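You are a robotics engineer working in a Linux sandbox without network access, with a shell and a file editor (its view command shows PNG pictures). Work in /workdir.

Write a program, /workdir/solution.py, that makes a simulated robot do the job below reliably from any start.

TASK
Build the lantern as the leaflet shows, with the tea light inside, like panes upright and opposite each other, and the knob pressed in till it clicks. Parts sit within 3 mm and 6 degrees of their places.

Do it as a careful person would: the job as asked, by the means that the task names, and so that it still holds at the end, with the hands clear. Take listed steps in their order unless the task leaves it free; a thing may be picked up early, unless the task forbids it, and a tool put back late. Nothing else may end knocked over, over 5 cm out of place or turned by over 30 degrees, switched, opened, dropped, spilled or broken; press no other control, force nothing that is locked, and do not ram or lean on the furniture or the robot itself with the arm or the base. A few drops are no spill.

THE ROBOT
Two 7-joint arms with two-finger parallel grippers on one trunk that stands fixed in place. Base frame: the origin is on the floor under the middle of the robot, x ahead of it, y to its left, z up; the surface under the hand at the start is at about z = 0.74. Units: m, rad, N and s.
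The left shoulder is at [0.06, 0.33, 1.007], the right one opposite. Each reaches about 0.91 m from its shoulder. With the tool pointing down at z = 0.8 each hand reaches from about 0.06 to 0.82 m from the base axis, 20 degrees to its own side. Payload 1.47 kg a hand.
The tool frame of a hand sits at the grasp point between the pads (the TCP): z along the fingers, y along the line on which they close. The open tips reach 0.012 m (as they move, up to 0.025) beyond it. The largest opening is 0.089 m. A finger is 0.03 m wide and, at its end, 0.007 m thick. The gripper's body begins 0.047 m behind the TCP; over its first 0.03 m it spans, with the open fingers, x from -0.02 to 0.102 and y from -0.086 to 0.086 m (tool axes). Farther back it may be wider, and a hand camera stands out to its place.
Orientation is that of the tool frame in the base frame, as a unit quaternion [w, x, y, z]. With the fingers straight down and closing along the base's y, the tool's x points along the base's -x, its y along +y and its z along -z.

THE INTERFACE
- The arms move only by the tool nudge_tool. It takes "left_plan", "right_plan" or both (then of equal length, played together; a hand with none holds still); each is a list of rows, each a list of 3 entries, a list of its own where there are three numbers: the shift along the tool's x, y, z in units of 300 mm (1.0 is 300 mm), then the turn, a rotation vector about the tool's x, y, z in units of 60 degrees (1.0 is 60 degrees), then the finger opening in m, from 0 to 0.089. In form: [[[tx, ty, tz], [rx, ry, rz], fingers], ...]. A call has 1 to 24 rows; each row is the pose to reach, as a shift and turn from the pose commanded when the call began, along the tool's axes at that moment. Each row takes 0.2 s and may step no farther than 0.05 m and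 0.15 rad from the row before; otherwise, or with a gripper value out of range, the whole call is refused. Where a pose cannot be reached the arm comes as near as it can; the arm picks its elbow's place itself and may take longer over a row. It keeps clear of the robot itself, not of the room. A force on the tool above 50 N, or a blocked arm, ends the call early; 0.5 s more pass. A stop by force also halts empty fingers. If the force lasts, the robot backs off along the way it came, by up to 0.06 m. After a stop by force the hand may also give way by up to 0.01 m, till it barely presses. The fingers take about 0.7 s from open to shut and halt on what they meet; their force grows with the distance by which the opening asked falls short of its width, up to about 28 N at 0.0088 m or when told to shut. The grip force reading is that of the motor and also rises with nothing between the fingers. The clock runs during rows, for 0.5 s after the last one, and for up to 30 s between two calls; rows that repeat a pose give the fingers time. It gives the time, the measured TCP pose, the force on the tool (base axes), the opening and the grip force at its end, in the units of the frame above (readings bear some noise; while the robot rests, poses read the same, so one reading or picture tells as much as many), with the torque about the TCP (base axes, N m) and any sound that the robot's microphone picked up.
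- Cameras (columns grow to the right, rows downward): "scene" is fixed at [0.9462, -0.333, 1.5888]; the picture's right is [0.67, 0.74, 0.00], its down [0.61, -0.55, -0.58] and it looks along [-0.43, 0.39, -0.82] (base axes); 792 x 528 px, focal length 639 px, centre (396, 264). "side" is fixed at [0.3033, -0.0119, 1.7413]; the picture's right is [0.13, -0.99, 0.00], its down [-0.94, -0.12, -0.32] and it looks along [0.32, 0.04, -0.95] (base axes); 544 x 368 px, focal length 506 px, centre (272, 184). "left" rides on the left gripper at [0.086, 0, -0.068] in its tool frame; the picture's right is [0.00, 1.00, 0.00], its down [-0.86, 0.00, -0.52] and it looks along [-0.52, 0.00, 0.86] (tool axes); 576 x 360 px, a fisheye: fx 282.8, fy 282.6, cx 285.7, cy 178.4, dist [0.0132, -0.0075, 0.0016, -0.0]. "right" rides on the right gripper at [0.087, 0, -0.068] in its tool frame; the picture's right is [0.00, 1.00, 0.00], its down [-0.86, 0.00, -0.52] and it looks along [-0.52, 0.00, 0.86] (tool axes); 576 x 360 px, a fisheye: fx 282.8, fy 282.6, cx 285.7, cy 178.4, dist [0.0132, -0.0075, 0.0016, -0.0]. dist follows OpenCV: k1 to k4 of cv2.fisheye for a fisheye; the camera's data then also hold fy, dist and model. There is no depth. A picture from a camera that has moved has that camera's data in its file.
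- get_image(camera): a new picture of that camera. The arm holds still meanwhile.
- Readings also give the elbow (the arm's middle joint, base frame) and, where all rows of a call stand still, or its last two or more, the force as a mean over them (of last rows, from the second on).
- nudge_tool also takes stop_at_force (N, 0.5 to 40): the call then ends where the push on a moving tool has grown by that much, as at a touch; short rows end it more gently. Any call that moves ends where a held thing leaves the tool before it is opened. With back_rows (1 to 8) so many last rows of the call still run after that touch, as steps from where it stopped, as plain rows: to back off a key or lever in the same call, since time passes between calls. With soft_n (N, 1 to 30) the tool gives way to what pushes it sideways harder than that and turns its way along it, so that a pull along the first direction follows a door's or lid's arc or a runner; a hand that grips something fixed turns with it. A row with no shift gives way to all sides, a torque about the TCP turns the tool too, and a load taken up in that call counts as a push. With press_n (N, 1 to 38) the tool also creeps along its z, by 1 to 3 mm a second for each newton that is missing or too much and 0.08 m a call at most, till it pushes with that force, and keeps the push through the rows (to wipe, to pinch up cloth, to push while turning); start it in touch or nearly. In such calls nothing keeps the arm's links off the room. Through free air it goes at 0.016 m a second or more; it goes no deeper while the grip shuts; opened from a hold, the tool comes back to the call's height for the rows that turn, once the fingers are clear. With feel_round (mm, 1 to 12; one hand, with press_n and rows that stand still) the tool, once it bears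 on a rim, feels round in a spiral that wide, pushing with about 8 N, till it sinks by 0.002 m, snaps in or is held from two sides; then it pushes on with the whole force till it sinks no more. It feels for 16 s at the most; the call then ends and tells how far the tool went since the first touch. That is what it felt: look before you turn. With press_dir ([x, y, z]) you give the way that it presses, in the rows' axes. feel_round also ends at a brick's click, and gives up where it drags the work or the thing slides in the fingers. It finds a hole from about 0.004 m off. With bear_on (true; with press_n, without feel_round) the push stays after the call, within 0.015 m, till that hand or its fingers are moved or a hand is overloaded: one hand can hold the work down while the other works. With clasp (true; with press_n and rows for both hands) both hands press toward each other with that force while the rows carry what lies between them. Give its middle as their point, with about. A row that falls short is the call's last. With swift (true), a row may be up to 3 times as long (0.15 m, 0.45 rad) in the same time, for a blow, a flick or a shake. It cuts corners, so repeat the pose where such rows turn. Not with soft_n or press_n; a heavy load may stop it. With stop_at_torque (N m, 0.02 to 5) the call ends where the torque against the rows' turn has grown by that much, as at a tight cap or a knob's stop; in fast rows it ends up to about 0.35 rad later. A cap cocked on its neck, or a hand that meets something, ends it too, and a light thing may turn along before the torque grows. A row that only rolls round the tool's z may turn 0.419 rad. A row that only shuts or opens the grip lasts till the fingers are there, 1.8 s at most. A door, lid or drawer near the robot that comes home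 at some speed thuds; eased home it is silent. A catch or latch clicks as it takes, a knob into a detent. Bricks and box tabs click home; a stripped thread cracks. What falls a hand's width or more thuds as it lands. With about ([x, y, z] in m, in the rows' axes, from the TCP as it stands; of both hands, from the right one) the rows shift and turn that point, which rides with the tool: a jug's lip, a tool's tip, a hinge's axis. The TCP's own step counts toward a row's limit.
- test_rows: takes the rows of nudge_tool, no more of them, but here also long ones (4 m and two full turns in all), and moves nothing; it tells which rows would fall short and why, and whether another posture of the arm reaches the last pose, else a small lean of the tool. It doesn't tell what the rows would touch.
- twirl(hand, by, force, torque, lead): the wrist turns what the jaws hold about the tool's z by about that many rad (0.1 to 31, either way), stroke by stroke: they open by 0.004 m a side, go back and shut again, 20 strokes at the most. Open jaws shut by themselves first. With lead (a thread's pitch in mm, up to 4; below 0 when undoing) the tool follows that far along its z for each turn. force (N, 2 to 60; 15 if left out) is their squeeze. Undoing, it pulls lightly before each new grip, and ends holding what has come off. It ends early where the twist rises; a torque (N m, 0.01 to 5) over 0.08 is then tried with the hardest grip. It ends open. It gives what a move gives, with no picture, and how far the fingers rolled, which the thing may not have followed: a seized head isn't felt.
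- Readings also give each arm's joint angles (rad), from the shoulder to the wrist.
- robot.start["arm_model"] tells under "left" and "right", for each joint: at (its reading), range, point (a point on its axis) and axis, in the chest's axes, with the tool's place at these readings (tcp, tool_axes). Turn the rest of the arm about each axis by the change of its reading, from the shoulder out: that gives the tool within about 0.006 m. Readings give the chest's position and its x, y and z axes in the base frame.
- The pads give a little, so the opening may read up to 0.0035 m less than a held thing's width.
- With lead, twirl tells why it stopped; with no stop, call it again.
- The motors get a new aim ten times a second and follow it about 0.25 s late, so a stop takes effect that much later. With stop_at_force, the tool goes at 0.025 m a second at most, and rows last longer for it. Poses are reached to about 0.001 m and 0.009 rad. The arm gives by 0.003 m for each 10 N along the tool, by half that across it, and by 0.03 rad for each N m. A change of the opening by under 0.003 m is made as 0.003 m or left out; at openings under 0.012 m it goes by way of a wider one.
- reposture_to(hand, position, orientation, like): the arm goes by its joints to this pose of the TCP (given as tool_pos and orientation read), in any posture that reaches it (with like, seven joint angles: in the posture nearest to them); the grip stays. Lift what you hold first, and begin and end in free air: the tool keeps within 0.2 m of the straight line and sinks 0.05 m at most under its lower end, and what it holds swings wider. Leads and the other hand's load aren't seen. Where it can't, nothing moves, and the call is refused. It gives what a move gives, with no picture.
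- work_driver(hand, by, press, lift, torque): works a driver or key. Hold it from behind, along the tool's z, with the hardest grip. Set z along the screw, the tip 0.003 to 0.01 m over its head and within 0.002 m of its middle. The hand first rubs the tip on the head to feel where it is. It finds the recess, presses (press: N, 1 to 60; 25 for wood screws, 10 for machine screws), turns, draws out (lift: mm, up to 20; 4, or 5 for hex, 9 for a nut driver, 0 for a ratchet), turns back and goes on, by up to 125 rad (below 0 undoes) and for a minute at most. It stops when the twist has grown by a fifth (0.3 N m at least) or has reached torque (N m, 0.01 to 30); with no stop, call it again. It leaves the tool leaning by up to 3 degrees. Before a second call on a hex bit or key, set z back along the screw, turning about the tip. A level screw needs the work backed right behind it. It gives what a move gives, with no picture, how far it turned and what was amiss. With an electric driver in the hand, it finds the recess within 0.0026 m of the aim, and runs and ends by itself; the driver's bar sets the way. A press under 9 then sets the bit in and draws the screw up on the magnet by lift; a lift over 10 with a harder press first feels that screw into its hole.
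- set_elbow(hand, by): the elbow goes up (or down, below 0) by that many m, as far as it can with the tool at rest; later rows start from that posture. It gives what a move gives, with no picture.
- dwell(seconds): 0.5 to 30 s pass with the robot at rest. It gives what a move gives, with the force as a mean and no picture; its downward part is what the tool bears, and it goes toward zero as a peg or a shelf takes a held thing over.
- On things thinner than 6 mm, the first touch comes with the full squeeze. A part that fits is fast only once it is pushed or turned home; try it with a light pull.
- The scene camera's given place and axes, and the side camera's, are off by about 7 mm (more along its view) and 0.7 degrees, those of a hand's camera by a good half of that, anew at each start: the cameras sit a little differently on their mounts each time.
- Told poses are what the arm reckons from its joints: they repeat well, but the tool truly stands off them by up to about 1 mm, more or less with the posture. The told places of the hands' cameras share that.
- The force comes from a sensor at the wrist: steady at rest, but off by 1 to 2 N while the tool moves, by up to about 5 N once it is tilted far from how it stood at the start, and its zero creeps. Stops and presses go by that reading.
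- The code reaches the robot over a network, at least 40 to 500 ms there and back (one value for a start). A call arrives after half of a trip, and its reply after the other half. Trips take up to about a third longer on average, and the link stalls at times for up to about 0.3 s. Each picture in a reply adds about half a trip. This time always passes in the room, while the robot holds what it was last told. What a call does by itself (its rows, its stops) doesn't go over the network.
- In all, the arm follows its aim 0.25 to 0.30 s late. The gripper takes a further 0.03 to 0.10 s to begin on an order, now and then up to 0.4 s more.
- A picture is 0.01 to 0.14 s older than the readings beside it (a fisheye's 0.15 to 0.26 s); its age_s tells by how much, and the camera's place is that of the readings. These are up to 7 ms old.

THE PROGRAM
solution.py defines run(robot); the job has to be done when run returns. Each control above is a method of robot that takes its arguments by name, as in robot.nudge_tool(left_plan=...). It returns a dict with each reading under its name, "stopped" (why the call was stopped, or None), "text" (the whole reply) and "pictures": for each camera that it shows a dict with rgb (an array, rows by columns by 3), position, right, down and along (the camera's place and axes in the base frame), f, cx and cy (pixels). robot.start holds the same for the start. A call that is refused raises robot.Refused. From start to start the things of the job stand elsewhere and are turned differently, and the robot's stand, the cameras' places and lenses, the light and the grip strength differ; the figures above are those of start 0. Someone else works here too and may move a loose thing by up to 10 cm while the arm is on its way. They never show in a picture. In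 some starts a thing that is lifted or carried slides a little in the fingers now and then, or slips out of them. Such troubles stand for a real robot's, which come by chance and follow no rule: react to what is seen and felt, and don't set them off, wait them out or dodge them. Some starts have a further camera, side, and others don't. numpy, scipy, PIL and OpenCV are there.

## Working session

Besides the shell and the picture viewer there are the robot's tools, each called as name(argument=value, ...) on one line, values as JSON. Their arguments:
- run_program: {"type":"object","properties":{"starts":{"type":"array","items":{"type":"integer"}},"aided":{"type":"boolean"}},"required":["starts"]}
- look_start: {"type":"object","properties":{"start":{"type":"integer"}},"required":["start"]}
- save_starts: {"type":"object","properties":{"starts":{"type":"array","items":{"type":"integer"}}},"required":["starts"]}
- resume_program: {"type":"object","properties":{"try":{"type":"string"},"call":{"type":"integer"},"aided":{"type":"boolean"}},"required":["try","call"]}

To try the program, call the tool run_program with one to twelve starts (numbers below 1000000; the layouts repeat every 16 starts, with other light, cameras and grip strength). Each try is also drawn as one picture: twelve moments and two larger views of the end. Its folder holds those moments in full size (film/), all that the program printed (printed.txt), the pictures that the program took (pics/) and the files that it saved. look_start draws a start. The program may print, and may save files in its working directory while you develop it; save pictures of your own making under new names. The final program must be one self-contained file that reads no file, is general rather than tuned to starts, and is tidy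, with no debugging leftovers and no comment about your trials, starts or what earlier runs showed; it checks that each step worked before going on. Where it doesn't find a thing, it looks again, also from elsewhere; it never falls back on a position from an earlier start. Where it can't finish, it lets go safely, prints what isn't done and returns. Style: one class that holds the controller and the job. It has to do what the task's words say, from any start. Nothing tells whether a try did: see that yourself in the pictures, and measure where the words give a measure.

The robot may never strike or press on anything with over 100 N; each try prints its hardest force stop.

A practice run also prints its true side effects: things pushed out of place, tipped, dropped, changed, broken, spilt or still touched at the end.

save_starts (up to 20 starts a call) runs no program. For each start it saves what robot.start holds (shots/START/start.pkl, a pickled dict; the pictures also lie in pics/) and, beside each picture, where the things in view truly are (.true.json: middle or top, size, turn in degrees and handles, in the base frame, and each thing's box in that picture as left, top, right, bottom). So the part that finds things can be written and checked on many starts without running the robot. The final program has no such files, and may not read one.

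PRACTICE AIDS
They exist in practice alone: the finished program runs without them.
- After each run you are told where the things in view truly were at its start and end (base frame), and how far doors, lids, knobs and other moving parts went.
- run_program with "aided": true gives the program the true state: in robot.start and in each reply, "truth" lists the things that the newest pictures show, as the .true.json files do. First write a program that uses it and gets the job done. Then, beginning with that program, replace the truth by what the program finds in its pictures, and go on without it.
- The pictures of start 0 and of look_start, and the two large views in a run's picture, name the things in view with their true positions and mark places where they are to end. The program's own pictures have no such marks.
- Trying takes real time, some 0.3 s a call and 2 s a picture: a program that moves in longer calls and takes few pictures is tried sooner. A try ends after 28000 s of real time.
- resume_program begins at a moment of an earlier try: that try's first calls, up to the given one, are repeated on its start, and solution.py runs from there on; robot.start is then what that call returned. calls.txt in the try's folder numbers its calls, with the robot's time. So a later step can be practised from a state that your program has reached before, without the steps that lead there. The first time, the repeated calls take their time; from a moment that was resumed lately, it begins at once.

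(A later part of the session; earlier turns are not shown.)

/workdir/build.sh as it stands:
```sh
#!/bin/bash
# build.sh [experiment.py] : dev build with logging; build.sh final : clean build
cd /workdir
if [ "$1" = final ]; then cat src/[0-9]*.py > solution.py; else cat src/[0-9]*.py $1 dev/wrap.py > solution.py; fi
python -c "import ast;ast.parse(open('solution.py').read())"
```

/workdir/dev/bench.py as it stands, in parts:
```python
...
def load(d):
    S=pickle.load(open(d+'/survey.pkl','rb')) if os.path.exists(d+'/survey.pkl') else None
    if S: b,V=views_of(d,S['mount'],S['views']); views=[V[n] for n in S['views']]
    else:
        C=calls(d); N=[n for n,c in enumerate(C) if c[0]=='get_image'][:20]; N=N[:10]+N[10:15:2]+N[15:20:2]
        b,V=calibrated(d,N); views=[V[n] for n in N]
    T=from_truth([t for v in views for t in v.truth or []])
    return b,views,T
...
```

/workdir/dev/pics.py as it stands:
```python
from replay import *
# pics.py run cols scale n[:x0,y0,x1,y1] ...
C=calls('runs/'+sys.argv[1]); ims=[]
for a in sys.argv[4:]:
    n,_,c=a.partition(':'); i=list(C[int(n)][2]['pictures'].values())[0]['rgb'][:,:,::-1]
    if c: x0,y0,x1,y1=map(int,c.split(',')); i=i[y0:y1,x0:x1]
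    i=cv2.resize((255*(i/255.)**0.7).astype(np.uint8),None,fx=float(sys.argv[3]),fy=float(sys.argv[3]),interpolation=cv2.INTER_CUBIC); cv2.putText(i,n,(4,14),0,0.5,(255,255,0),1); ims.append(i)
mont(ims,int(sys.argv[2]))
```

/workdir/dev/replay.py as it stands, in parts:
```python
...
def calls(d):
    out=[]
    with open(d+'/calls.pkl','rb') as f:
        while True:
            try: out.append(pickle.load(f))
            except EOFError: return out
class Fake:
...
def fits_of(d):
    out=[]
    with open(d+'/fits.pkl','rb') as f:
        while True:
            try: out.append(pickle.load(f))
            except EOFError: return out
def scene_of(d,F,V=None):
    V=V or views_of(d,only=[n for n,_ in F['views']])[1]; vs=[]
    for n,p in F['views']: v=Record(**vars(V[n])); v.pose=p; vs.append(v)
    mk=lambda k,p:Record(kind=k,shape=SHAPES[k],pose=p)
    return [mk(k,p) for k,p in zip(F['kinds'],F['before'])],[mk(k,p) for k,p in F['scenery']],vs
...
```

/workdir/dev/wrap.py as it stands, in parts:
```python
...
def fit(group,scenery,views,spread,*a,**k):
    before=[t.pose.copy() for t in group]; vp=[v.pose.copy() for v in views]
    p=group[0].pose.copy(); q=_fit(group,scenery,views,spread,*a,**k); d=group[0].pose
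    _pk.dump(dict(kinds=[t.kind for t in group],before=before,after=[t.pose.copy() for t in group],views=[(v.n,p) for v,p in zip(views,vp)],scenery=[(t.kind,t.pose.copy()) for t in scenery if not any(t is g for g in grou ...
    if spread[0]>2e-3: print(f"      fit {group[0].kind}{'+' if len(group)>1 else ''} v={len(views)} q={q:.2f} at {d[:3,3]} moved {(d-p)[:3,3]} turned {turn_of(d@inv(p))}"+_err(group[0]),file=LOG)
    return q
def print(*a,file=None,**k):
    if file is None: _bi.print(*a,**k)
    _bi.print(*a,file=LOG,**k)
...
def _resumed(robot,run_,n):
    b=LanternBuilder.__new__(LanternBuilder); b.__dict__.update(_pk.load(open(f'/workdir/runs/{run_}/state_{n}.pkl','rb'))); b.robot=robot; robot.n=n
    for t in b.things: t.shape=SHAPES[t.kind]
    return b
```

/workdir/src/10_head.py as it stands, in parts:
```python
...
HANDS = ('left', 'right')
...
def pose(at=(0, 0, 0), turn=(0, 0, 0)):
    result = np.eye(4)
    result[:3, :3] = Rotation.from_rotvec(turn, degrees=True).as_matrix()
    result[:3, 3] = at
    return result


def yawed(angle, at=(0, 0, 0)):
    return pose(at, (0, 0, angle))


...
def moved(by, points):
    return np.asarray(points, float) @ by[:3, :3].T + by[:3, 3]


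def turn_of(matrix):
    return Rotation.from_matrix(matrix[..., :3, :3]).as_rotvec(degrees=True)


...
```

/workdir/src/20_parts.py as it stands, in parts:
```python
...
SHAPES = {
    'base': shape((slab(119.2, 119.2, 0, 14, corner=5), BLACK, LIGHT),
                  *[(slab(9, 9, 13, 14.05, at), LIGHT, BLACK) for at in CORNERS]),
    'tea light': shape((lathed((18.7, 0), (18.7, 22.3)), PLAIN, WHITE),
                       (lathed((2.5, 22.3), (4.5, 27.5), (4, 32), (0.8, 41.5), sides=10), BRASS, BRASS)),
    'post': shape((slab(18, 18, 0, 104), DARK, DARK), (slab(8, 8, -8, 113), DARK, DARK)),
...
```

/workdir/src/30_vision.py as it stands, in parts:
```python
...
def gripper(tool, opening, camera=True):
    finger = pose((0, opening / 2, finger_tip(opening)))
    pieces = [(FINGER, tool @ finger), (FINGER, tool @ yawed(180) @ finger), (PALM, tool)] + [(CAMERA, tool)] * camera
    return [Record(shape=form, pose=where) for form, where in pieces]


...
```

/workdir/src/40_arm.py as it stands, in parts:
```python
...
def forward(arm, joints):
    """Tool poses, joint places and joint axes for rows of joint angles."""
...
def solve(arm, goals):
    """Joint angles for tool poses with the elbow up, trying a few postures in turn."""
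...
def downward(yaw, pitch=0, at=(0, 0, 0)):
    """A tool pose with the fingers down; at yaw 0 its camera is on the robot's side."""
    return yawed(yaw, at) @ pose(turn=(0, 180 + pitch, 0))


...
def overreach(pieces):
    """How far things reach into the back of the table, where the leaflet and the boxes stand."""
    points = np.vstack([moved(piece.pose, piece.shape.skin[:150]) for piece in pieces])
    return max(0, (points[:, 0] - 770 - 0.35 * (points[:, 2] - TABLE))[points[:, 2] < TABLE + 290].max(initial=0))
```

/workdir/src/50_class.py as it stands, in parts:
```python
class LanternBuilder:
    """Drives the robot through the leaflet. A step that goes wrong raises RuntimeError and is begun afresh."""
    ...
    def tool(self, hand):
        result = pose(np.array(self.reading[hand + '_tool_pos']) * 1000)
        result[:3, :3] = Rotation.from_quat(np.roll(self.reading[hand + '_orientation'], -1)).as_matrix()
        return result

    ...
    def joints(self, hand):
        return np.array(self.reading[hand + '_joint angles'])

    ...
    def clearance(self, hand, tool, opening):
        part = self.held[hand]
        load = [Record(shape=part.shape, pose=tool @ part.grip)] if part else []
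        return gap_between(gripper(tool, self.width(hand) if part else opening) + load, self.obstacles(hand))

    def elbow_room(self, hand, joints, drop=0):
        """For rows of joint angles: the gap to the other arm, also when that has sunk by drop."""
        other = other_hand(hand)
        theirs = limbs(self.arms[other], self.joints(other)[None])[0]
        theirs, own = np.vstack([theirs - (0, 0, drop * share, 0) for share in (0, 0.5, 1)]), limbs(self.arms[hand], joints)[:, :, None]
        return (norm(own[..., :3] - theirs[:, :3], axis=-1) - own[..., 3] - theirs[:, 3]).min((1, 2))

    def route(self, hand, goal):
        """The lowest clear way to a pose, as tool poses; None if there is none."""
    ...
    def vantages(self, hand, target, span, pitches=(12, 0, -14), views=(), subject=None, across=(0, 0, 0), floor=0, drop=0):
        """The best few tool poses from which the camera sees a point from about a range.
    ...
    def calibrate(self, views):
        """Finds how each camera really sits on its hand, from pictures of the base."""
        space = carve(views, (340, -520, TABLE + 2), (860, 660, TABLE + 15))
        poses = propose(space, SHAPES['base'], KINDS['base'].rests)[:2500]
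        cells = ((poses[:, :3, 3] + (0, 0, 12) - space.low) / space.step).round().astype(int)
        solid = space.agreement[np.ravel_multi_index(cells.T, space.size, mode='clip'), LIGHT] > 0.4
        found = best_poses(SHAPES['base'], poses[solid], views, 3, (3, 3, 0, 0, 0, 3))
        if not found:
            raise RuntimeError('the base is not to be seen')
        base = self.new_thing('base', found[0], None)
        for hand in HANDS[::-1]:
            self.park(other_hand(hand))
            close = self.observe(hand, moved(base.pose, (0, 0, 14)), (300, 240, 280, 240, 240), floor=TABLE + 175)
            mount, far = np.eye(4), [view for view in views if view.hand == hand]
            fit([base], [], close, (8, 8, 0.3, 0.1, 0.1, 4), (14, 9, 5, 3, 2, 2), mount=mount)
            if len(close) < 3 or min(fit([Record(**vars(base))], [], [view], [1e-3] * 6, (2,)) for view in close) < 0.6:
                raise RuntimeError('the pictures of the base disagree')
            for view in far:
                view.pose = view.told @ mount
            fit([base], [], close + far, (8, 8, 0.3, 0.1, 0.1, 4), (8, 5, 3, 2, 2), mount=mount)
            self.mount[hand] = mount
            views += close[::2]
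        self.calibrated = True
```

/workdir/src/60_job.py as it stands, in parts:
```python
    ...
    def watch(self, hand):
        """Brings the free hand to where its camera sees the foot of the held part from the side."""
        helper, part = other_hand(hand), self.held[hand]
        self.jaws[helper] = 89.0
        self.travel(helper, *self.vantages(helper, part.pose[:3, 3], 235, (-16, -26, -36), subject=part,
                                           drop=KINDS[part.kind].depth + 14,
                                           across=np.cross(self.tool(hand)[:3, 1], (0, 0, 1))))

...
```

```bash
cd /workdir && tail -22 runs/015_start37/log.txt | cut -c1-250; python dev/pics.py 015_start37 3 0.8 $(grep "pic left" runs/015_start37/log.txt | tail -5 | sed 's/#//; s/ pic.*//'); tail -4 runs/015_start48/log.txt | cut -c1-200
```

```text
#28 t=70.8 nudge_tool right n=16 {} p=[485.5 -34.8 927.3] w=88.7 F=[0.1, 0.0, 0.1]  
#29 pic right
#30 t=74.0 nudge_tool right n=10 {} p=[567.  -45.2 943.7] w=88.7 F=[0.1, 0.0, 0.0]  
#31 pic right
#32 t=80.1 nudge_tool right n=24 {} p=[464.2  44.1 937.6] w=88.7 F=[0.1, -0.1, 0.2]  
#33 t=82.4 nudge_tool right n=8 {} p=[440.1  61.8 943.4] w=88.7 F=[0.1, -0.1, 0.0]  
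#34 pic right
      fit base v=5 q=0.99 at [520.22  33.27 739.98] moved [-3.05  1.89 -0.03] turned [-0.02 -0.06 -1.02] ERR [0.22 0.27 0.01] yaw -0.0 tilt 0.1/0
      fit base v=9 q=0.94 at [520.22  33.28 739.95] moved [-0.01  0.01 -0.03] turned [ 0.09 -0.05 -0.37] ERR [ 0.2   0.28 -0.02] yaw -0.4 tilt 0.1/0
#35 t=88.9 nudge_tool right n=24 {} p=[ 436.5 -478.4 1035.5] w=88.7 F=[0.3, 0.1, 0.2]  
#36 t=91.2 nudge_tool right n=8 {} p=[ 370.2 -540.  1060.3] w=88.7 F=[0.1, -0.2, 0.1]  
#37 t=95.6 nudge_tool left n=18 {} p=[563.8 109.  944.3] w=88.7 F=[0.3, -0.1, -0.1]  
#38 pic left
#39 t=100.0 nudge_tool left n=16 {} p=[551.3   7.5 959.7] w=88.7 F=[0.4, -0.1, -0.1]  
#40 pic left
#41 t=104.4 nudge_tool left n=16 {} p=[461.4 -15.6 928.4] w=88.7 F=[0.6, -0.5, 0.0]  
#42 pic left
#43 t=107.8 nudge_tool left n=11 {} p=[437.4  63.2 943.1] w=88.7 F=[0.4, 0.3, -0.4]  
#44 pic left
#45 t=113.0 nudge_tool left n=20 {} p=[535.1 -54.  943. ] w=88.7 F=[0.6, 0.0, 0.4]  
#46 pic left
      fit base v=5 q=0.84 at [519.52  32.58 739.34] moved [-0.7  -0.7  -0.61] turned [-0.12 -0.01  0.98] ERR [-0.5  -0.41 -0.63] yaw 0.6 tilt 0.1/0
#102 t=225.9 nudge_tool left n=7 {} p=[711.6 262.7 884.7] w=17.9 F=[0.1, 0.2, -0.4]  
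< take 0.3s 
> put ['left', 'post']
#103 t=230.6 nudge_tool left n=19 {} p=[643.4   3.4 874.6] w=17.9 F=[-0.2, 0.0, 0.0]  
```

View /workdir/view/a.png

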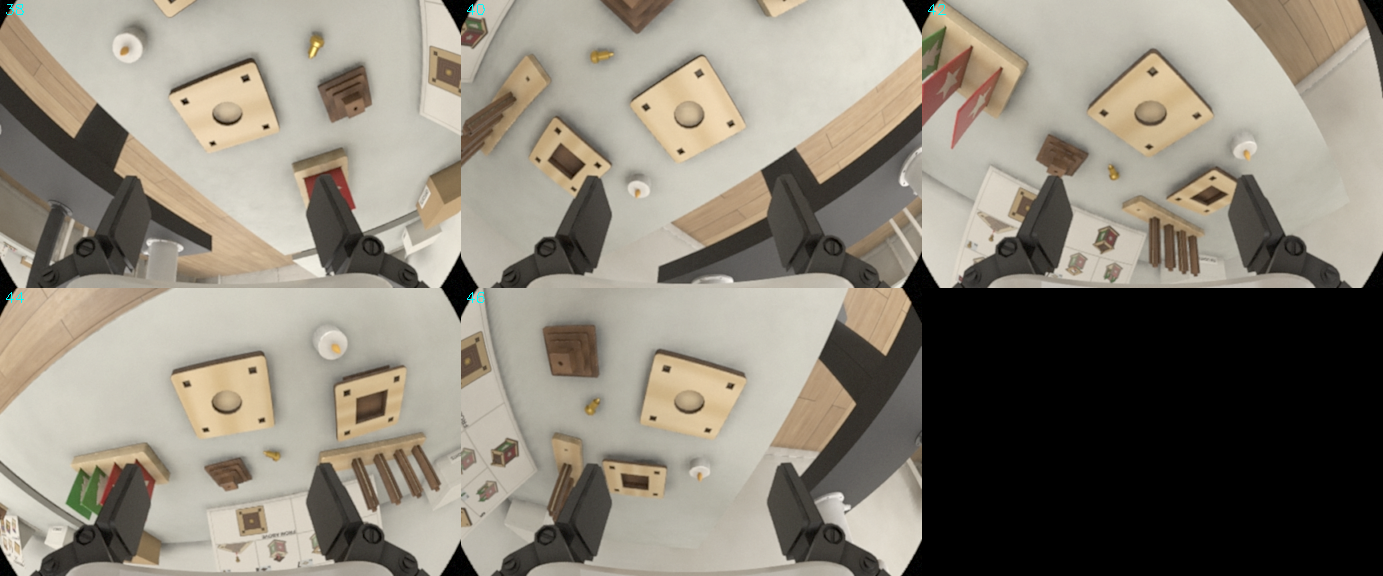

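```bash
cd /workdir && cat > dev/t8.py <<'E'
from replay import *
d='runs/015_start37'; C=calls(d); F=fits_of(d)
for f in F[-6:]: print([n for n,_ in f['views']],round(f['q'],2))
for n in range(37,47):
    r=C[n][2]; print(n,C[n][0],r.get('t'),np.array(r.get('left_tool_pos',0))*1000,r.get('left_joint angles'),[ (k,v) for p in r['pictures'].values() for k,v in p.items() if k in('age_s','position')])
g,sc,vs=scene_of(d,F[-1]); b=Record(kind='base',shape=SHAPES['base'],pose=F[-1]['after'][0])
for f in F[-5:]:
    g,sc,vs=scene_of(d,f); q=fit(g,[],vs,(5,5,0.01,0.01,0.01,2),(8,5,3,2)); print(vs[0].n,q,(g[0].pose-f['before'][0])[:3,3])
E
python dev/t8.py
```

```text
[38, 40, 42, 44, 46] 0.84
[38] 0.96
[40] 0.97
[42] 0.97
[44] 0.25
[46] 0.98
37 nudge_tool 95.6 [563.8 109.  944.3] [-0.049, 0.346, 0.429, 1.707, 0.108, 1.159, 1.36] []
38 get_image None 0 None [('position', array([0.62, 0.2 , 0.99])), ('age_s', 0.157)]
39 nudge_tool 100.0 [551.3   7.5 959.7] [0.051, 0.492, 0.682, 1.515, -0.316, 1.248, 0.08] []
40 get_image None 0 None [('position', array([ 0.62, -0.05,  1.03])), ('age_s', 0.179)]
41 nudge_tool 104.4 [461.4 -15.6 928.4] [-0.094, 0.384, 1.018, 1.873, -0.63, 1.147, -1.264] []
42 get_image None 0 None [('position', array([ 0.38, -0.08,  0.97])), ('age_s', 0.174)]
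43 nudge_tool 107.8 [437.4  63.2 943.1] [-1.218, 0.435, 1.941, 2.313, -0.668, 0.862, -2.372] []
44 get_image None 0 None [('position', array([0.34, 0.1 , 0.99])), ('age_s', 0.164)]
45 nudge_tool 113.0 [535.1 -54.  943. ] [0.414, 0.789, 0.595, 1.047, -0.525, 1.634, -0.461] []
46 get_image None 0 None [('position', array([ 0.55, -0.15,  0.99])), ('age_s', 0.174)]
38 0.9747474747474747 [ 0.62 -0.03  0.  ]
40 0.9760956175298805 [-0.23  0.22 -0.  ]
42 0.9777777777777777 [-0.12  0.11  0.  ]
44 0.9130434782608695 [ 2.51 -1.21  0.  ]
46 0.9741379310344828 [ 0.02 -0.13 -0.  ]
```

```bash
cd /workdir && cat > dev/t8.py <<'E'
from replay import *
for d in ['015_start37','015_start48','014_start37','012_start10']:
    C=calls('runs/'+d); b=LanternBuilder(Fake(C[0][2])); out={'left':[],'right':[]}
    for n,(name,kw,r) in enumerate(C):
        if isinstance(r,str): continue
        if name=='get_image':
            h=kw['camera']; p=r['pictures'][h]; out[h].append((n,*moved(inv(b.tool(h)),np.array(p['position'])*1000),b.joints(h)[2]))
        else: b.reading=r
    for h in HANDS:
        a=np.array(out[h]); e=norm(a[:,1:4]-np.median(a[:,1:4],0),axis=1); print(d,h,[(int(n),round(float(x),1),round(float(s),1)) for n,x,s in zip(a[:,0],e,a[:,4]) if x>0.25 or abs(s)>0.9])
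print(C[-3][2]['text'])
E
python dev/t8.py
```

```text
015_start37 left [(4, 0.5, 0.1), (6, 0.8, -0.1), (10, 0.5, 0.6), (12, 0.7, 0.7), (14, 0.6, 0.3), (38, 0.4, 0.4), (40, 0.4, 0.7), (42, 0.8, 1.0), (44, 0.8, 1.9), (46, 0.8, 0.6)]
015_start37 right [(17, 0.5, 0.3), (21, 0.4, 0.4), (23, 0.4, 0.8), (25, 0.5, 1.0), (27, 0.9, 0.5), (31, 0.3, 0.4), (34, 0.7, 1.0)]
015_start48 left [(6, 0.8, -0.1), (8, 0.5, 0.2), (10, 0.7, 0.6), (12, 0.3, 0.7), (14, 0.7, 0.3), (38, 0.4, 0.4), (40, 0.4, 0.6), (42, 0.7, 0.9), (44, 1.1, 1.5), (46, 1.0, 0.6), (48, 0.5, 0.6), (50, 0.4, 0.4), (59, 0.5, 0.4), (65, 0.6, 0.4), (69, 0.4, 0.2), (71, 0.7, -0.2), (74, 0.5, 0.5), (81, 0.3, 0.6), (89, 0.5, 0.6), (93, 0.5, 0.3), (95, 0.7, 0.1), (98, 0.8, 0.5)]
015_start48 right [(17, 1.1, 0.3), (21, 0.6, 0.4), (23, 0.6, 0.8), (25, 0.9, 0.9), (27, 0.4, 0.4), (31, 0.7, 0.4), (34, 0.7, 1.0), (60, 0.7, 0.7), (66, 0.7, 0.7), (82, 0.5, 0.7), (90, 0.6, 0.7)]
014_start37 left [(8, 1.1, -0.1), (10, 0.5, 0.2), (12, 0.7, 0.6), (14, 0.5, 0.7), (16, 0.6, 0.3), (41, 0.3, 0.4), (43, 0.7, 0.7), (47, 0.9, -0.0), (49, 0.8, -0.0), (51, 0.9, -0.2), (53, 0.8, -0.4), (55, 1.0, -0.3), (64, 0.4, -0.4), (74, 0.3, -0.4), (78, 0.3, -0.5), (80, 0.8, -0.0), (82, 1.0, 0.3), (85, 0.7, -0.4), (87, 0.6, -0.4), (104, 0.5, -0.5)]
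014_start37 right [(19, 0.7, 0.3), (21, 0.3, -0.0), (23, 0.3, 0.4), (25, 0.4, 0.8), (31, 0.4, 0.2), (34, 0.5, -0.3), (98, 0.7, -0.0), (105, 0.7, -0.0)]
012_start10 left [(6, 0.5, 0.1), (8, 0.4, -0.1), (10, 0.5, 0.2), (12, 0.5, 0.6), (14, 0.6, 0.7), (16, 0.5, 0.3), (41, 0.5, 0.4), (43, 0.3, 0.2), (50, 0.3, 0.1), (52, 0.5, -0.1), (76, 0.4, -0.0), (78, 0.3, -0.2), (81, 0.4, 0.3), (88, 0.3, 0.3), (94, 0.5, 0.3), (98, 0.6, 0.1), (102, 0.4, -0.5), (110, 0.4, -0.3), (121, 0.5, -0.3), (125, 0.4, -0.6), (127, 0.3, -0.1), (129, 0.5, -0.5), (152, 0.5, -0.1), (154, 0.5, 0.1), (171, 0.3, 0.1), (177, 0.5, 0.1), (181, 0.4, -0.3), (183, 0.6, -0.1), (185, 0.3, -0.2), (193, 0.4, 0.3), (203, 1.0, 0.4), (210, 0.6, 0.4), (227, 0.7, 0.2), (235, 0.5, 0.2), (250, 0.5, 0.1), (260, 0.3, 0.1)]
012_start10 right [(19, 0.5, 0.3), (21, 0.6, -0.0), (25, 0.7, 0.8), (27, 0.5, 0.6), (29, 0.5, 0.3), (34, 0.6, 0.0), (36, 0.3, 0.1), (38, 1.0, -0.1), (55, 0.4, -0.0), (60, 0.4, 0.2), (70, 0.5, 0.1), (72, 0.5, 0.2), (89, 0.9, -0.0), (95, 0.6, -0.0), (111, 0.9, -0.0), (122, 0.7, -0.0), (137, 0.6, -0.0), (147, 0.6, -0.0), (162, 0.4, 0.6), (172, 0.5, 0.6), (178, 0.5, 0.6), (194, 0.5, 0.1), (204, 0.6, 0.1), (211, 0.5, 0.1), (215, 0.3, 0.1), (217, 0.7, 0.4), (219, 0.5, 0.2), (226, 0.4, 0.3), (234, 0.4, 0.3), (238, 0.3, 0.1), (242, 0.4, 0.3), (249, 0.3, 0.3)]
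t: 606.0
left_tool_pos: [0.5607, 0.0465, 1.0193]
left_orientation: [0.156, 0.824, 0.476, -0.266]
left_wrist_force: [0.3, 0.2, 0.2]
left_wrist_torque: [0.01, 0.05, -0.02]
left_width: 0.0888
left_gripper_force: 0.1
left_joint angles: [0.185, 0.426, 0.119, 1.422, 0.564, 1.468, 1.236]
left_elbow: [0.2251, 0.293, 1.2521]
right_tool_pos: [0.4885, -0.0816, 0.896]
right_orientation: [0.001, 0.9, -0.435, 0.001]
right_wrist_force: [-0.1, -0.1, -0.2]
right_wrist_torque: [0.01, 0.0, 0.01]
right_width: 0.0129
right_gripper_force: 0.1
right_joint angles: [0.213, 0.173, 0.326, 2.054, -0.073, 0.927, 1.48]
right_elbow: [0.153, -0.2918, 1.287]
right joints allow a turn about the tool's z of: [1.571, -5.061]
chest position: [0.0001, 0.0, 1.0071]
chest axes: [[1.0, 0.0, 0.0], [0.0, 1.0, 0.0], [0.0, 0.0, 1.0]]
```

```bash
cd /workdir && cat > dev/t8.py <<'E'
from replay import *
np.set_printoptions(precision=5)
C=calls('runs/015_start48'); b=LanternBuilder(Fake(C[0][2]))
for n,(name,kw,r) in enumerate(C):
    if name=='get_image':
        h=kw['camera']; p=r['pictures'][h]
        if h=='left' and n>36:
            told=pose(np.array(p['position'])*1000); told[:3,:3]=np.array([p[k] for k in('right','down','along')]).T; rel=inv(b.tool(h))@told
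            if n==38: print(p['position'],p['right'],r.keys(),r['text']); R0=rel
            print(n,C[n-1][0],len(C[n-1][1].get('left_plan',[])),rel[:3,3].round(2),turn_of(inv(R0)@rel).round(2))
    else: b.reading=r
E
python dev/t8.py
```

```text
[0.6875 0.199  0.987 ] [ 0.8661 -0.5     0.0004] dict_keys(['stopped', 'text', 'taken', 'truth', 'pictures']) taken
38 nudge_tool 19 [ 86.77  -0.35 -67.93] [-0. -0.  0.]
40 nudge_tool 15 [ 86.11  -0.29 -67.7 ] [-0.29 -0.05 -0.08]
42 nudge_tool 16 [ 86.53   0.41 -67.68] [-0.32  0.03  0.07]
44 nudge_tool 11 [ 86.81   0.78 -67.9 ] [-0.1   0.04  0.15]
46 nudge_tool 18 [ 85.94   0.64 -67.87] [-0.21 -0.05  0.08]
48 nudge_tool 9 [ 86.1   -0.02 -67.57] [-0.3   0.06  0.03]
50 nudge_tool 13 [ 86.77  -0.49 -67.69] [-0.12 -0.    0.03]
52 nudge_tool 11 [ 86.36  -0.23 -67.8 ] [-0.2   0.04  0.05]
59 nudge_tool 0 [ 86.55  -0.57 -67.39] [-0.23 -0.08 -0.03]
65 nudge_tool 7 [ 86.68  -0.76 -67.63] [-0.25 -0.01 -0.  ]
69 nudge_tool 16 [ 86.49  -0.59 -67.91] [-0.1   0.02  0.03]
71 nudge_tool 18 [ 86.71   0.44 -67.95] [-0.01  0.06  0.08]
74 nudge_tool 10 [ 86.02   0.07 -67.84] [-0.17  0.06  0.03]
81 nudge_tool 0 [ 86.2   -0.14 -67.64] [-0.34  0.08  0.04]
89 nudge_tool 7 [ 86.03  -0.   -67.63] [-0.26  0.08  0.04]
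93 nudge_tool 13 [ 86.02  -0.46 -67.88] [-0.16 -0.02 -0.01]
95 nudge_tool 16 [ 87.15  -0.09 -67.82] [0.01 0.02 0.04]
98 nudge_tool 1 [ 86.1    0.33 -67.44] [-0.36  0.13  0.01]
```

```bash
cd /workdir && cat > dev/t8.py <<'E'
from replay import *
np.set_printoptions(precision=2)
C=calls('runs/015_start48'); b=LanternBuilder(Fake(C[0][2])); R0=None
for n,(name,kw,r) in list(enumerate(C))[52:104]:
    if name=='get_image':
        h=kw['camera']; p=r['pictures'][h]
        if h=='left':
            told=pose(np.array(p['position'])*1000); told[:3,:3]=np.array([p[k] for k in('right','down','along')]).T
            print(n,'   pic',moved(told,moved(inv(REL),(0,0,0))) if 'REL' in globals() else '', (inv(b.tool('left'))@told)[:3,3])
    else:
        b.reading=r; t=b.tool('left'); print(n,[k[:5] for k in kw if 'plan' in k],r['t'],t[:3,3],turn_of(t@inv(R0)) if R0 is not None else '',moved(t,(86.4,0,-67.75)),b.joints('left').round(3).tolist()); R0=t
E
python dev/t8.py
```

```text
52    pic  [-224.2 -669.5  173.2]
53 ['left_'] 127.4 [479.5  21.3 802.4]  [545.58 -35.8  868.95] [0.113, 0.471, 0.553, 2.004, -0.344, 0.775, 0.155]
54 ['left_'] 130.2 [479.3  20.7 771.9] [-0. -0.  0.] [545.38 -36.4  838.45] [0.141, 0.534, 0.517, 2.009, -0.391, 0.71, 0.188]
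55 ['left_'] 131.8 [479.8  21.1 772. ] [ 0.35 -0.37 -0.  ] [545.44 -36.41 838.63] [0.148, 0.531, 0.51, 2.011, -0.4, 0.709, 0.195]
56 ['left_'] 133.7 [479.2  21.5 802.8] [-0.  0.  0.] [544.84 -36.01 869.43] [0.124, 0.466, 0.545, 2.007, -0.347, 0.771, 0.162]
57 ['left_'] 135.9 [594.1  35.  800.1] [-0.94 -0.25 22.78] [676.38   8.41 867.76] [0.187, 0.703, 0.396, 1.593, -0.314, 0.909, 0.375]
58 ['right'] 140.3 [594.1  35.  800.2] [-0.  0. -0.] [676.38   8.41 867.86] [0.187, 0.703, 0.396, 1.593, -0.314, 0.909, 0.374]
59    pic  [ 86.55  -0.57 -67.39]
61 ['left_'] 142.0 [591.8  36.1 788.5] [ 0.12 -1.41  0.12] [672.44   9.53 858.11] [0.192, 0.7, 0.382, 1.639, -0.335, 0.848, 0.396]
62 ['left_'] 144.9 [592.2  35.9 778.9] [ 0.  0. -0.] [672.84   9.33 848.51] [0.197, 0.717, 0.375, 1.637, -0.34, 0.831, 0.4]
63 ['left_'] 146.2 [592.   35.8 778.7] [ 0.  0. -0.] [672.64   9.23 848.31] [0.199, 0.717, 0.375, 1.639, -0.34, 0.831, 0.4]
64 ['left_'] 148.2 [590.5  35.8 819.1] [ 0.    0.   -0.11] [671.09   9.07 888.71] [0.185, 0.646, 0.396, 1.632, -0.309, 0.906, 0.38]
65    pic  [ 86.68  -0.76 -67.63]
67 ['right'] 152.9 [590.6  36.  818.9] [-0.    0.    0.11] [671.24   9.43 888.51] [0.185, 0.646, 0.396, 1.632, -0.309, 0.906, 0.38]
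68 ['left_'] 157.0 [708.4 313.9 914.4] [ 0.13  1.21 37.78] [789.81 342.62 982.24] [-0.096, 0.682, 0.187, 1.236, -0.129, 1.234, 0.436]
69    pic  [ 86.49  -0.59 -67.91]
70 ['left_'] 161.7 [719.4 311.7 913.8] [ -0.58  -0.33 120.42] [652.76 367.36 981.  ] [0.127, 0.73, -0.162, 1.159, 0.117, 1.26, 2.416]
71    pic  [ 86.71   0.44 -67.95]
72 ['left_'] 168.3 [715.2 315.2 914.2] [ -0.84   0.31 178.91] [780.14 258.52 982.21] [-0.22, 0.731, 0.387, 1.194, -0.271, 1.26, -0.557]
73 ['left_'] 170.9 [714.1 315.3 893.7] [  0.1    0.62 -49.85] [713.26 228.71 961.21] [-0.3, 0.78, 0.517, 1.213, -0.375, 1.248, -1.374]
74    pic  [ 86.02   0.07 -67.84]
75 ['left_'] 172.0 [713.3 315.  884. ] [-0.01 -0.64 -3.4 ] [706.56 228.66 951.49] [-0.314, 0.775, 0.525, 1.255, -0.389, 1.206, -1.421]
76 ['left_'] 174.6 [713.8 314.9 854.5] [-0.   -0.    0.08] [707.18 228.55 921.99] [-0.312, 0.805, 0.511, 1.29, -0.403, 1.141, -1.41]
77 ['left_'] 176.0 [713.7 315.  854.4] [-0.  0. -0.] [707.08 228.65 921.89] [-0.312, 0.805, 0.511, 1.29, -0.403, 1.141, -1.41]
78 ['left_'] 177.9 [713.4 315.6 884.6] [-0.  0. -0.] [706.78 229.25 952.09] [-0.333, 0.784, 0.557, 1.251, -0.414, 1.213, -1.41]
79 ['left_'] 182.3 [626.5  84.9 875.3] [-0.03  0.3  15.74] [643.9    0.08 942.81] [-0.007, 0.658, 0.559, 1.485, -0.375, 1.108, -0.742]
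80 ['right'] 187.7 [626.5  84.9 875.4] [ 0.  0. -0.] [643.9    0.08 942.91] [-0.007, 0.658, 0.559, 1.485, -0.374, 1.108, -0.742]
81    pic  [ 86.2   -0.14 -67.64]
83 ['left_'] 189.4 [626.3  85.5 862.5] [-0.31 -0.19 -0.  ] [643.47   1.04 930.52] [-0.012, 0.665, 0.555, 1.515, -0.379, 1.066, -0.738]
84 ['left_'] 190.8 [625.5  86.1 862.1] [0. 0. 0.] [642.67   1.64 930.12] [-0.016, 0.661, 0.555, 1.52, -0.377, 1.063, -0.738]
85 ['left_'] 192.2 [625.5  86.  861.9] [0. 0. 0.] [642.67   1.54 929.92] [-0.014, 0.661, 0.553, 1.52, -0.377, 1.063, -0.738]
86 ['left_'] 195.3 [625.5  85.9 852.5] [0. 0. 0.] [642.67   1.44 920.52] [-0.01, 0.675, 0.546, 1.527, -0.384, 1.045, -0.735]
87 ['left_'] 196.6 [625.5  85.9 852.5] [0. 0. 0.] [642.67   1.44 920.52] [-0.009, 0.675, 0.546, 1.525, -0.384, 1.045, -0.735]
88 ['left_'] 198.6 [625.9  85.9 892.2] [0. 0. 0.] [643.07   1.44 960.22] [-0.014, 0.63, 0.562, 1.482, -0.353, 1.129, -0.756]
89    pic  [ 86.03  -0.   -67.63]
91 ['right'] 203.7 [625.8  86.  892. ] [0. 0. 0.] [642.97   1.54 960.02] [-0.014, 0.63, 0.562, 1.482, -0.353, 1.129, -0.754]
92 ['left_'] 207.3 [704.4 266.9 913.1] [ 0.01  0.57 58.58] [786.   237.84 980.57] [-0.106, 0.695, 0.311, 1.239, -0.204, 1.243, -0.143]
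93    pic  [ 86.02  -0.46 -67.88]
94 ['left_'] 211.6 [714.9 283.1 911.9] [-8.1  13.79 99.25] [731.96 382.05 956.31] [-0.054, 0.752, 0.07, 1.129, 0.204, 1.306, 1.337]
95    pic  [ 87.15  -0.09 -67.82]
96 ['left_'] 218.2 [711.9 263.5 894.5] [  -2.    -20.9  -170.55] [709.49 176.85 961.89] [-0.216, 0.78, 0.511, 1.208, -0.375, 1.248, -1.314]
97 ['left_'] 218.9 [712.2 262.2 894.5] [-0.08 -0.08 -0.65] [708.72 175.68 962.01] [-0.213, 0.782, 0.511, 1.204, -0.377, 1.25, -1.321]
98    pic  [ 86.1    0.33 -67.44]
99 ['left_'] 220.0 [710.9 262.3 883.7] [ 0.39 -0.57 -5.11] [699.04 176.01 950.55] [-0.227, 0.78, 0.524, 1.246, -0.396, 1.21, -1.396]
100 ['left_'] 222.6 [711.3 263.  853.7] [-0.29  0.51 -0.48] [699.31 177.15 921.09] [-0.23, 0.815, 0.513, 1.274, -0.405, 1.154, -1.4]
101 ['left_'] 224.0 [711.4 263.1 854. ] [ 0.08 -0.09 -0.  ] [699.31 177.17 921.26] [-0.23, 0.813, 0.513, 1.276, -0.407, 1.154, -1.398]
102 ['left_'] 225.9 [711.6 262.7 884.7] [-0.16  0.01  0.  ] [699.52 176.96 952.21] [-0.225, 0.785, 0.52, 1.234, -0.387, 1.22, -1.41]
103 ['left_'] 230.6 [643.4   3.4 874.6] [-0.4   0.08 20.21] [661.69 -80.76 942.7 ] [0.209, 0.852, 0.51, 1.145, -0.396, 1.237, -0.663]
```

```bash
cd /workdir && cat > dev/t8.py <<'E'
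from replay import *
for d in ['015_start48','012_start10','015_start37']:
  C=calls('runs/'+d); b=LanternBuilder(Fake(C[0][2])); D={'left':[],'right':[]}
  for n,(name,kw,r) in enumerate(C):
    if isinstance(r,str): continue
    if name=='get_image':
        h=kw['camera']; p=r['pictures'][h]; told=pose(np.array(p['position'])*1000); told[:3,:3]=np.array([p[k] for k in('right','down','along')]).T
        D[h].append((b.tool(h),told,forward(b.arms[h],b.joints(h)[None])[0][0]))
    else: b.reading=r
  for h in HANDS:
    for nm,ix in (('tool',0),('fk',2)):
        A=np.vstack([np.c_[x[ix][:3,:3],np.eye(3)] for x in D[h]]); y=np.concatenate([(x[1]-x[ix])[:3,3] for x in D[h]]); s=np.linalg.lstsq(A,y,rcond=1e-3)[0]
        print(d,h,nm,s,'res',(y-A@s).reshape(-1,3).std(0))
    Rr=[inv(x[0])@x[1] for x in D[h]]; w=np.array([turn_of(x[1]@inv(Rr[0])@inv(x[0])) for x in D[h]]); A=np.vstack([np.c_[x[0][:3,:3],np.eye(3)] for x in D[h]]); s=np.linalg.lstsq(A,w.ravel(),rcond=1e-3)[0]; print('   rot',s,w.std(0),(w.ravel()-A@s).reshape(-1,3).std(0))
E
python dev/t8.py
```

```text
015_start48 left tool [ 86.55   0.01 -68.02  -0.11   0.51  -0.27] res [0.2  0.15 0.15]
015_start48 left fk [ 86.62  -0.05 -67.79  -0.15   0.56  -0.06] res [0.28 0.43 0.49]
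   rot [-0.08 -0.07 -0.11  0.11  0.   -0.11] [0.08 0.09 0.04] [0.05 0.05 0.04]
015_start48 right tool [ 86.56  -0.03 -67.61  -0.03  -0.41  -1.06] res [0.15 0.16 0.19]
015_start48 right fk [ 86.64  -0.26 -68.07  -0.14  -0.23  -1.55] res [0.26 0.51 0.44]
   rot [-0.11  0.07 -0.24  0.12  0.01 -0.19] [0.09 0.07 0.04] [0.05 0.03 0.04]
012_start10 left tool [ 86.53   0.02 -67.87  -0.35   0.1   -0.11] res [0.15 0.17 0.16]
012_start10 left fk [ 86.54   0.08 -67.69  -0.35  -0.01   0.06] res [0.34 0.4  0.46]
   rot [-0.05  0.06  0.03 -0.02  0.11  0.03] [0.06 0.07 0.06] [0.04 0.05 0.05]
012_start10 right tool [ 86.49  -0.01 -67.88   0.18  -0.2   -1.03] res [0.19 0.19 0.17]
012_start10 right fk [ 86.62   0.19 -67.55   0.1   -0.53  -0.8 ] res [0.27 0.42 0.36]
   rot [ 0.04  0.06 -0.03 -0.03  0.11 -0.04] [0.06 0.06 0.05] [0.04 0.04 0.05]
015_start37 left tool [ 88.36   0.05 -66.34   0.38  -0.34   0.29] res [0.14 0.15 0.17]
015_start37 left fk [ 88.29   0.08 -66.02   0.37  -0.76   0.59] res [0.28 0.54 0.48]
   rot [ 0.08 -0.05 -0.03  0.   -0.06 -0.04] [0.08 0.08 0.05] [0.04 0.05 0.04]
015_start37 right tool [ 86.54   0.05 -67.74  -0.13   0.32  -1.18] res [0.24 0.18 0.14]
015_start37 right fk [ 86.53   0.05 -68.17  -0.23   0.2   -1.96] res [0.36 0.28 0.29]
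   rot [-0.03 -0.14 -0.01  0.   -0.1   0.02] [0.11 0.11 0.05] [0.03 0.05 0.05]
```

```bash
cd /workdir && cat >> dev/wrap.py <<'E'
_init=LanternBuilder.__init__; _B=[]
def _ini(self,robot): _init(self,robot); _B.append(self)
LanternBuilder.__init__=_ini
_run2=run
def run(robot):
    try: _run2(robot)
    except Exception as e:
        print('CRASH',repr(e),[f'{f.name}:{f.lineno}' for f in _tb.extract_tb(e.__traceback__) if f.name not in('g','run')])
    finally:
        if _B: _pk.dump({k_:v for k_,v in vars(_B[-1]).items() if k_!='robot'},open('state_end.pkl','wb'))
E
sed -i 's/b.robot=robot; robot.n=n$/b.robot=robot; robot.n=n; _B.append(b)/' dev/wrap.py
cat >> dev/replay.py <<'E'
def state_of(d,n='end'):
    b=LanternBuilder.__new__(LanternBuilder); b.__dict__.update(pickle.load(open(f'/workdir/runs/{d}/state_{n}.pkl','rb')))
    for t in b.things: t.shape=SHAPES[t.kind]
    return b
E
ls runs/015_start48/*.pkl; cat > dev/t8.py <<'E'
from replay import *
b=state_of('015_start48',90); b.reading=calls('runs/015_start48')[103][2]
part=[t for t in b.things if t.kind=='post' and abs(t.pose[1,3]-263)<5][0]; b.held['left']=part; part.pose=yawed(102,(644,3,775)); part.grip=inv(b.tool('left'))@part.pose; part.width=18
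print(b.tool('left'))
V=b.vantages('right',part.pose[:3,3],235,(-16,-26,-36),subject=part,drop=22,across=np.cross(b.tool('left')[:3,1],(0,0,1)))
for v in V:
    q=solve(b.arms['right'],v[None]); print(v[:3,3],moved(v,(86,0,-68)),b.elbow_room('right',q,22),b.clearance('right',v,89),b.route('right',v) is not None)
E
python dev/t8.py
```

```text
runs/015_start48/calls.pkl
runs/015_start48/fits.pkl
runs/015_start48/state_46.pkl
runs/015_start48/state_66.pkl
runs/015_start48/state_90.pkl
[[  0.21  -0.98  -0.   643.4 ]
 [ -0.98  -0.21  -0.     3.4 ]
 [  0.     0.    -1.   874.6 ]
 [  0.     0.     0.     1.  ]]
[496.61   3.   914.28] [387.07   3.   918.74] [27.27] 30.0 False
```

```bash
cd /workdir && cat >> dev/t8.py <<'E'
target=part.pose[:3,3]
for pitch in (-16,-26,-36,-46):
  for span in (235,294):
    tools=np.array([downward(yaw, pitch, target) @ pose((-86, 0, 68) - np.array([-0.42, 0, 0.91]) * span) for yaw in range(0,360,20)])
    q=solve(b.arms['right'],tools); room=b.elbow_room('right',np.nan_to_num(q),22)
    print(pitch,span,round(tools[0,2,3]),[(y,round(r),round(b.clearance('right',t,89)),round(overreach(gripper(t,89)))) for y,r,t,x in zip(range(0,360,20),room,tools,q) if np.isfinite(x[0])])
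E
python dev/t8.py
```

```text
[[  0.21  -0.98  -0.   643.4 ]
 [ -0.98  -0.21  -0.     3.4 ]
 [  0.     0.    -1.   874.6 ]
 [  0.     0.     0.     1.  ]]
[496.61   3.   914.28] [387.07   3.   918.74] [27.27] 30.0 False
-16 235 912 [(0, -92, -23, 0), (20, -103, -22, 0), (40, -101, -23, 0), (60, -75, -19, 0), (80, -85, -19, 0), (100, -99, -16, 0), (120, -87, -19, 0), (300, -115, -24, 0), (320, -118, -23, 0), (340, -122, -23, 0)]
-16 294 956 [(0, -128, -1, 0), (20, -106, -1, 0), (40, -102, 1, 0), (60, -54, -6, 0), (80, -36, -5, 0), (100, -51, -1, 0), (300, -141, -1, 0), (320, -130, -2, 0), (340, -136, -1, 0)]
-26 235 901 [(0, -53, -8, 0), (20, -82, -7, 0), (40, -86, -8, 0), (60, -99, -14, 0), (80, -68, -20, 0), (100, -92, -18, 0), (120, -73, -20, 0), (300, -118, -15, 0), (320, -110, -8, 0), (340, -64, -8, 0)]
-26 294 938 [(0, -38, 27, 0), (20, -69, 27, 0), (40, -82, 20, 0), (60, -63, 2, 0), (80, -25, 6, 0), (100, -36, 6, 0), (320, -133, 30, 0), (340, -81, 27, 0)]
-36 235 886 [(0, -15, 21, 0), (20, -9, 21, 0), (40, -13, 15, 0), (60, -58, 3, 0), (80, -48, -12, 0), (100, -63, -9, 0), (300, -91, 14, 0), (320, -68, 16, 0), (340, -20, 21, 0)]
-36 294 914 [(0, 27, 30, 0), (20, 12, 30, 0), (40, 11, 30, 0), (60, -30, 28, 0), (80, -1, 25, 0), (100, -11, 24, 0), (320, -81, 30, 0), (340, -26, 30, 0)]
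-46 235 867 [(0, 31, 30, 0), (20, -48, 30, 0), (40, -47, 10, 0), (60, -8, 10, 0), (80, -23, -5, 0), (100, -34, -2, 0), (320, -29, 18, 0), (340, 19, 30, 0)]
-46 294 887 [(0, 81, 30, 0), (20, -10, 30, 0), (40, -5, 30, 0), (60, 37, 29, 0), (80, 27, 16, 0), (100, 17, 15, 0), (320, -36, 30, 0), (340, 30, 30, 0)]
```

```bash
cd /workdir && python - <<'E'
p='src/60_job.py'; s=open(p).read()
s=s.replace("235, (-16, -26, -36)","285, (-26, -36, -46)"); open(p,'w').write(s)
p='src/50_class.py'; s=open(p).read()
s=s.replace('''            fit([base], [], close, (8, 8, 0.3, 0.1, 0.1, 4), (14, 9, 5, 3, 2, 2), mount=mount)
            if len(close) < 3 or min(fit([Record(**vars(base))], [], [view], [1e-3] * 6, (2,)) for view in close) < 0.6:
''','''            if len(close) < 3 or fit([base], [], close, (8, 8, 0.3, 0.1, 0.1, 4), (14, 9, 5, 3, 2, 2), mount=mount) < 0.75:
''')
open(p,'w').write(s)
E
sed -i 's/235,(-16,-26,-36)/285,(-26,-36,-46)/' dev/t8.py; python dev/t8.py | head -10; ./build.sh
```

```text
[[  0.21  -0.98  -0.   643.4 ]
 [ -0.98  -0.21  -0.     3.4 ]
 [  0.     0.    -1.   874.6 ]
 [  0.     0.     0.     1.  ]]
[482.94   3.   883.68] [374.29   3.   869.05] [74.43] 30.0 False
[415.52   3.   907.19] [306.86   3.   892.57] [107.08] 30.0 False
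[429.3  -75.15 907.19] [ 327.19 -112.31  892.57] [44.06] 30.0 True
[454.13 -66.11 944.86] [ 351.19 -103.57  949.33] [40.65] 30.0 False
[504.26   3.   910.  ] [394.72   3.   914.46] [21.39] 30.0 False
[441.94   3.   944.86] [332.4    3.   949.33] [34.46] 30.0 False
```

run_program(starts=[48,37], aided=true)

```text
start 48: the program ran to its end; ended at 136 s after 56 calls; force stops 0; side effects: none; picture: runs/016_start48/film.png
truly, at the start (base frame, m): lantern base middle [0.594, 0.035, 0.747], turned 102.0 degrees; grooved post middle [0.716, 0.367, 0.808], turned 87.0 degrees; grooved post middle [0.714, 0.315, 0.808], turned 177.0 degrees; grooved post middle [0.712, 0.263, 0.808], turned 87.0 degrees; grooved post middle [0.709, 0.211, 0.808], turned 177.0 degrees; battery tea light middle [0.479, 0.021, 0.76], turned -19.0 degrees; red star pane middle [0.639, -0.096, 0.797], turned 17.0 degrees; green tree pane middle [0.669, -0.191, 0.797], turned 17.0 degrees; red star pane middle [0.654, -0.143, 0.797], turned 17.0 degrees; green tree pane middle [0.684, -0.239, 0.797], turned 17.0 degrees; top frame middle [0.503, 0.368, 0.757], turned -52.0 degrees; lantern roof middle [0.436, -0.101, 0.76], turned 102.0 degrees; brass knob middle [0.752, 0.442, 0.747], turned 65.0 degrees; pane block middle [0.661, -0.166, 0.751], turned -73.0 degrees; frame rest middle [0.503, 0.368, 0.747], turned -52.0 degrees
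truly, at the end (base frame, m): lantern base middle [0.594, 0.035, 0.747], turned 102.0 degrees; grooved post middle [0.716, 0.367, 0.808], turned 87.0 degrees; grooved post middle [0.714, 0.315, 0.808], turned 177.0 degrees; grooved post middle [0.712, 0.263, 0.808], turned 87.0 degrees; grooved post middle [0.709, 0.211, 0.808], turned 177.0 degrees; battery tea light middle [0.588, 0.018, 0.775], turned -31.0 degrees; red star pane middle [0.639, -0.096, 0.797], turned 17.0 degrees; green tree pane middle [0.669, -0.191, 0.797], turned 17.0 degrees; red star pane middle [0.654, -0.143, 0.797], turned 17.0 degrees; green tree pane middle [0.684, -0.239, 0.797], turned 17.0 degrees; top frame middle [0.503, 0.368, 0.757], turned -52.0 degrees; lantern roof middle [0.436, -0.101, 0.76], turned 102.0 degrees; brass knob middle [0.752, 0.442, 0.747], turned 65.0 degrees; pane block middle [0.661, -0.166, 0.751], turned -73.0 degrees; post block middle [0.712, 0.263, 0.748], turned -93.0 degrees; leaflet middle [0.89, 0.108, 0.873], turned -81.0 degrees
CRASH RuntimeError('the tea light slipped out of the fingers') ['build:1190', 'add:1165', 'put:1112', 'travel:757', 'follow:678', 'note:667']

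start 37: the program ran to its end; ended at 207 s after 85 calls; force stops 0; side effects: lantern post is still touched; picture: runs/016_start37/film.png
truly, at the start (base frame, m): lantern base middle [0.52, 0.033, 0.747], turned -7.0 degrees; grooved post middle [0.759, 0.376, 0.808], turned 81.0 degrees; grooved post middle [0.75, 0.325, 0.808], turned 171.0 degrees; grooved post middle [0.742, 0.274, 0.808], turned 81.0 degrees; grooved post middle [0.734, 0.223, 0.808], turned 171.0 degrees; battery tea light middle [0.475, 0.181, 0.76], turned -84.0 degrees; red star pane middle [0.605, -0.161, 0.797], turned -6.0 degrees; green tree pane middle [0.595, -0.26, 0.797], turned -6.0 degrees; red star pane middle [0.6, -0.211, 0.797], turned -6.0 degrees; green tree pane middle [0.59, -0.31, 0.797], turned -6.0 degrees; top frame middle [0.593, 0.239, 0.757], turned -89.0 degrees; lantern roof middle [0.681, -0.023, 0.76], turned -178.0 degrees; brass knob middle [0.658, 0.064, 0.747], turned -128.0 degrees; pane block middle [0.598, -0.234, 0.751], turned -96.0 degrees; frame rest middle [0.593, 0.239, 0.747], turned -89.0 degrees; post block middle [0.742, 0.274, 0.748], turned -99.0 degrees
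truly, at the end (base frame, m): lantern base middle [0.52, 0.033, 0.747], turned -7.0 degrees; grooved post middle [0.759, 0.377, 0.808], turned 81.0 degrees; grooved post middle [0.75, 0.325, 0.808], turned 171.0 degrees; grooved post middle [0.742, 0.274, 0.808], turned 81.0 degrees; grooved post middle [0.567, 0.068, 0.828], turned 172.0 degrees; battery tea light middle [0.52, 0.032, 0.765], turned -77.0 degrees; red star pane middle [0.605, -0.161, 0.797], turned -6.0 degrees; green tree pane middle [0.595, -0.26, 0.797], turned -6.0 degrees; red star pane middle [0.6, -0.211, 0.797], turned -6.0 degrees; green tree pane middle [0.59, -0.31, 0.797], turned -6.0 degrees; top frame middle [0.593, 0.239, 0.757], turned -89.0 degrees; lantern roof middle [0.681, -0.023, 0.76], turned -178.0 degrees; brass knob middle [0.658, 0.064, 0.747], turned -128.0 degrees; frame rest middle [0.593, 0.239, 0.747], turned -89.0 degrees; post block middle [0.742, 0.274, 0.748], turned -99.0 degrees; pane block middle [0.598, -0.234, 0.751], turned -96.0 degrees
height 0.3
placed tea light 0.87 [-0.4 -0.3 -1.5]
grooves 90 1.12
CRASH RuntimeError('the right hand has no clear way') ['build:1190', 'add:1165', 'put:1113', 'watch:1071', 'travel:756']
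```

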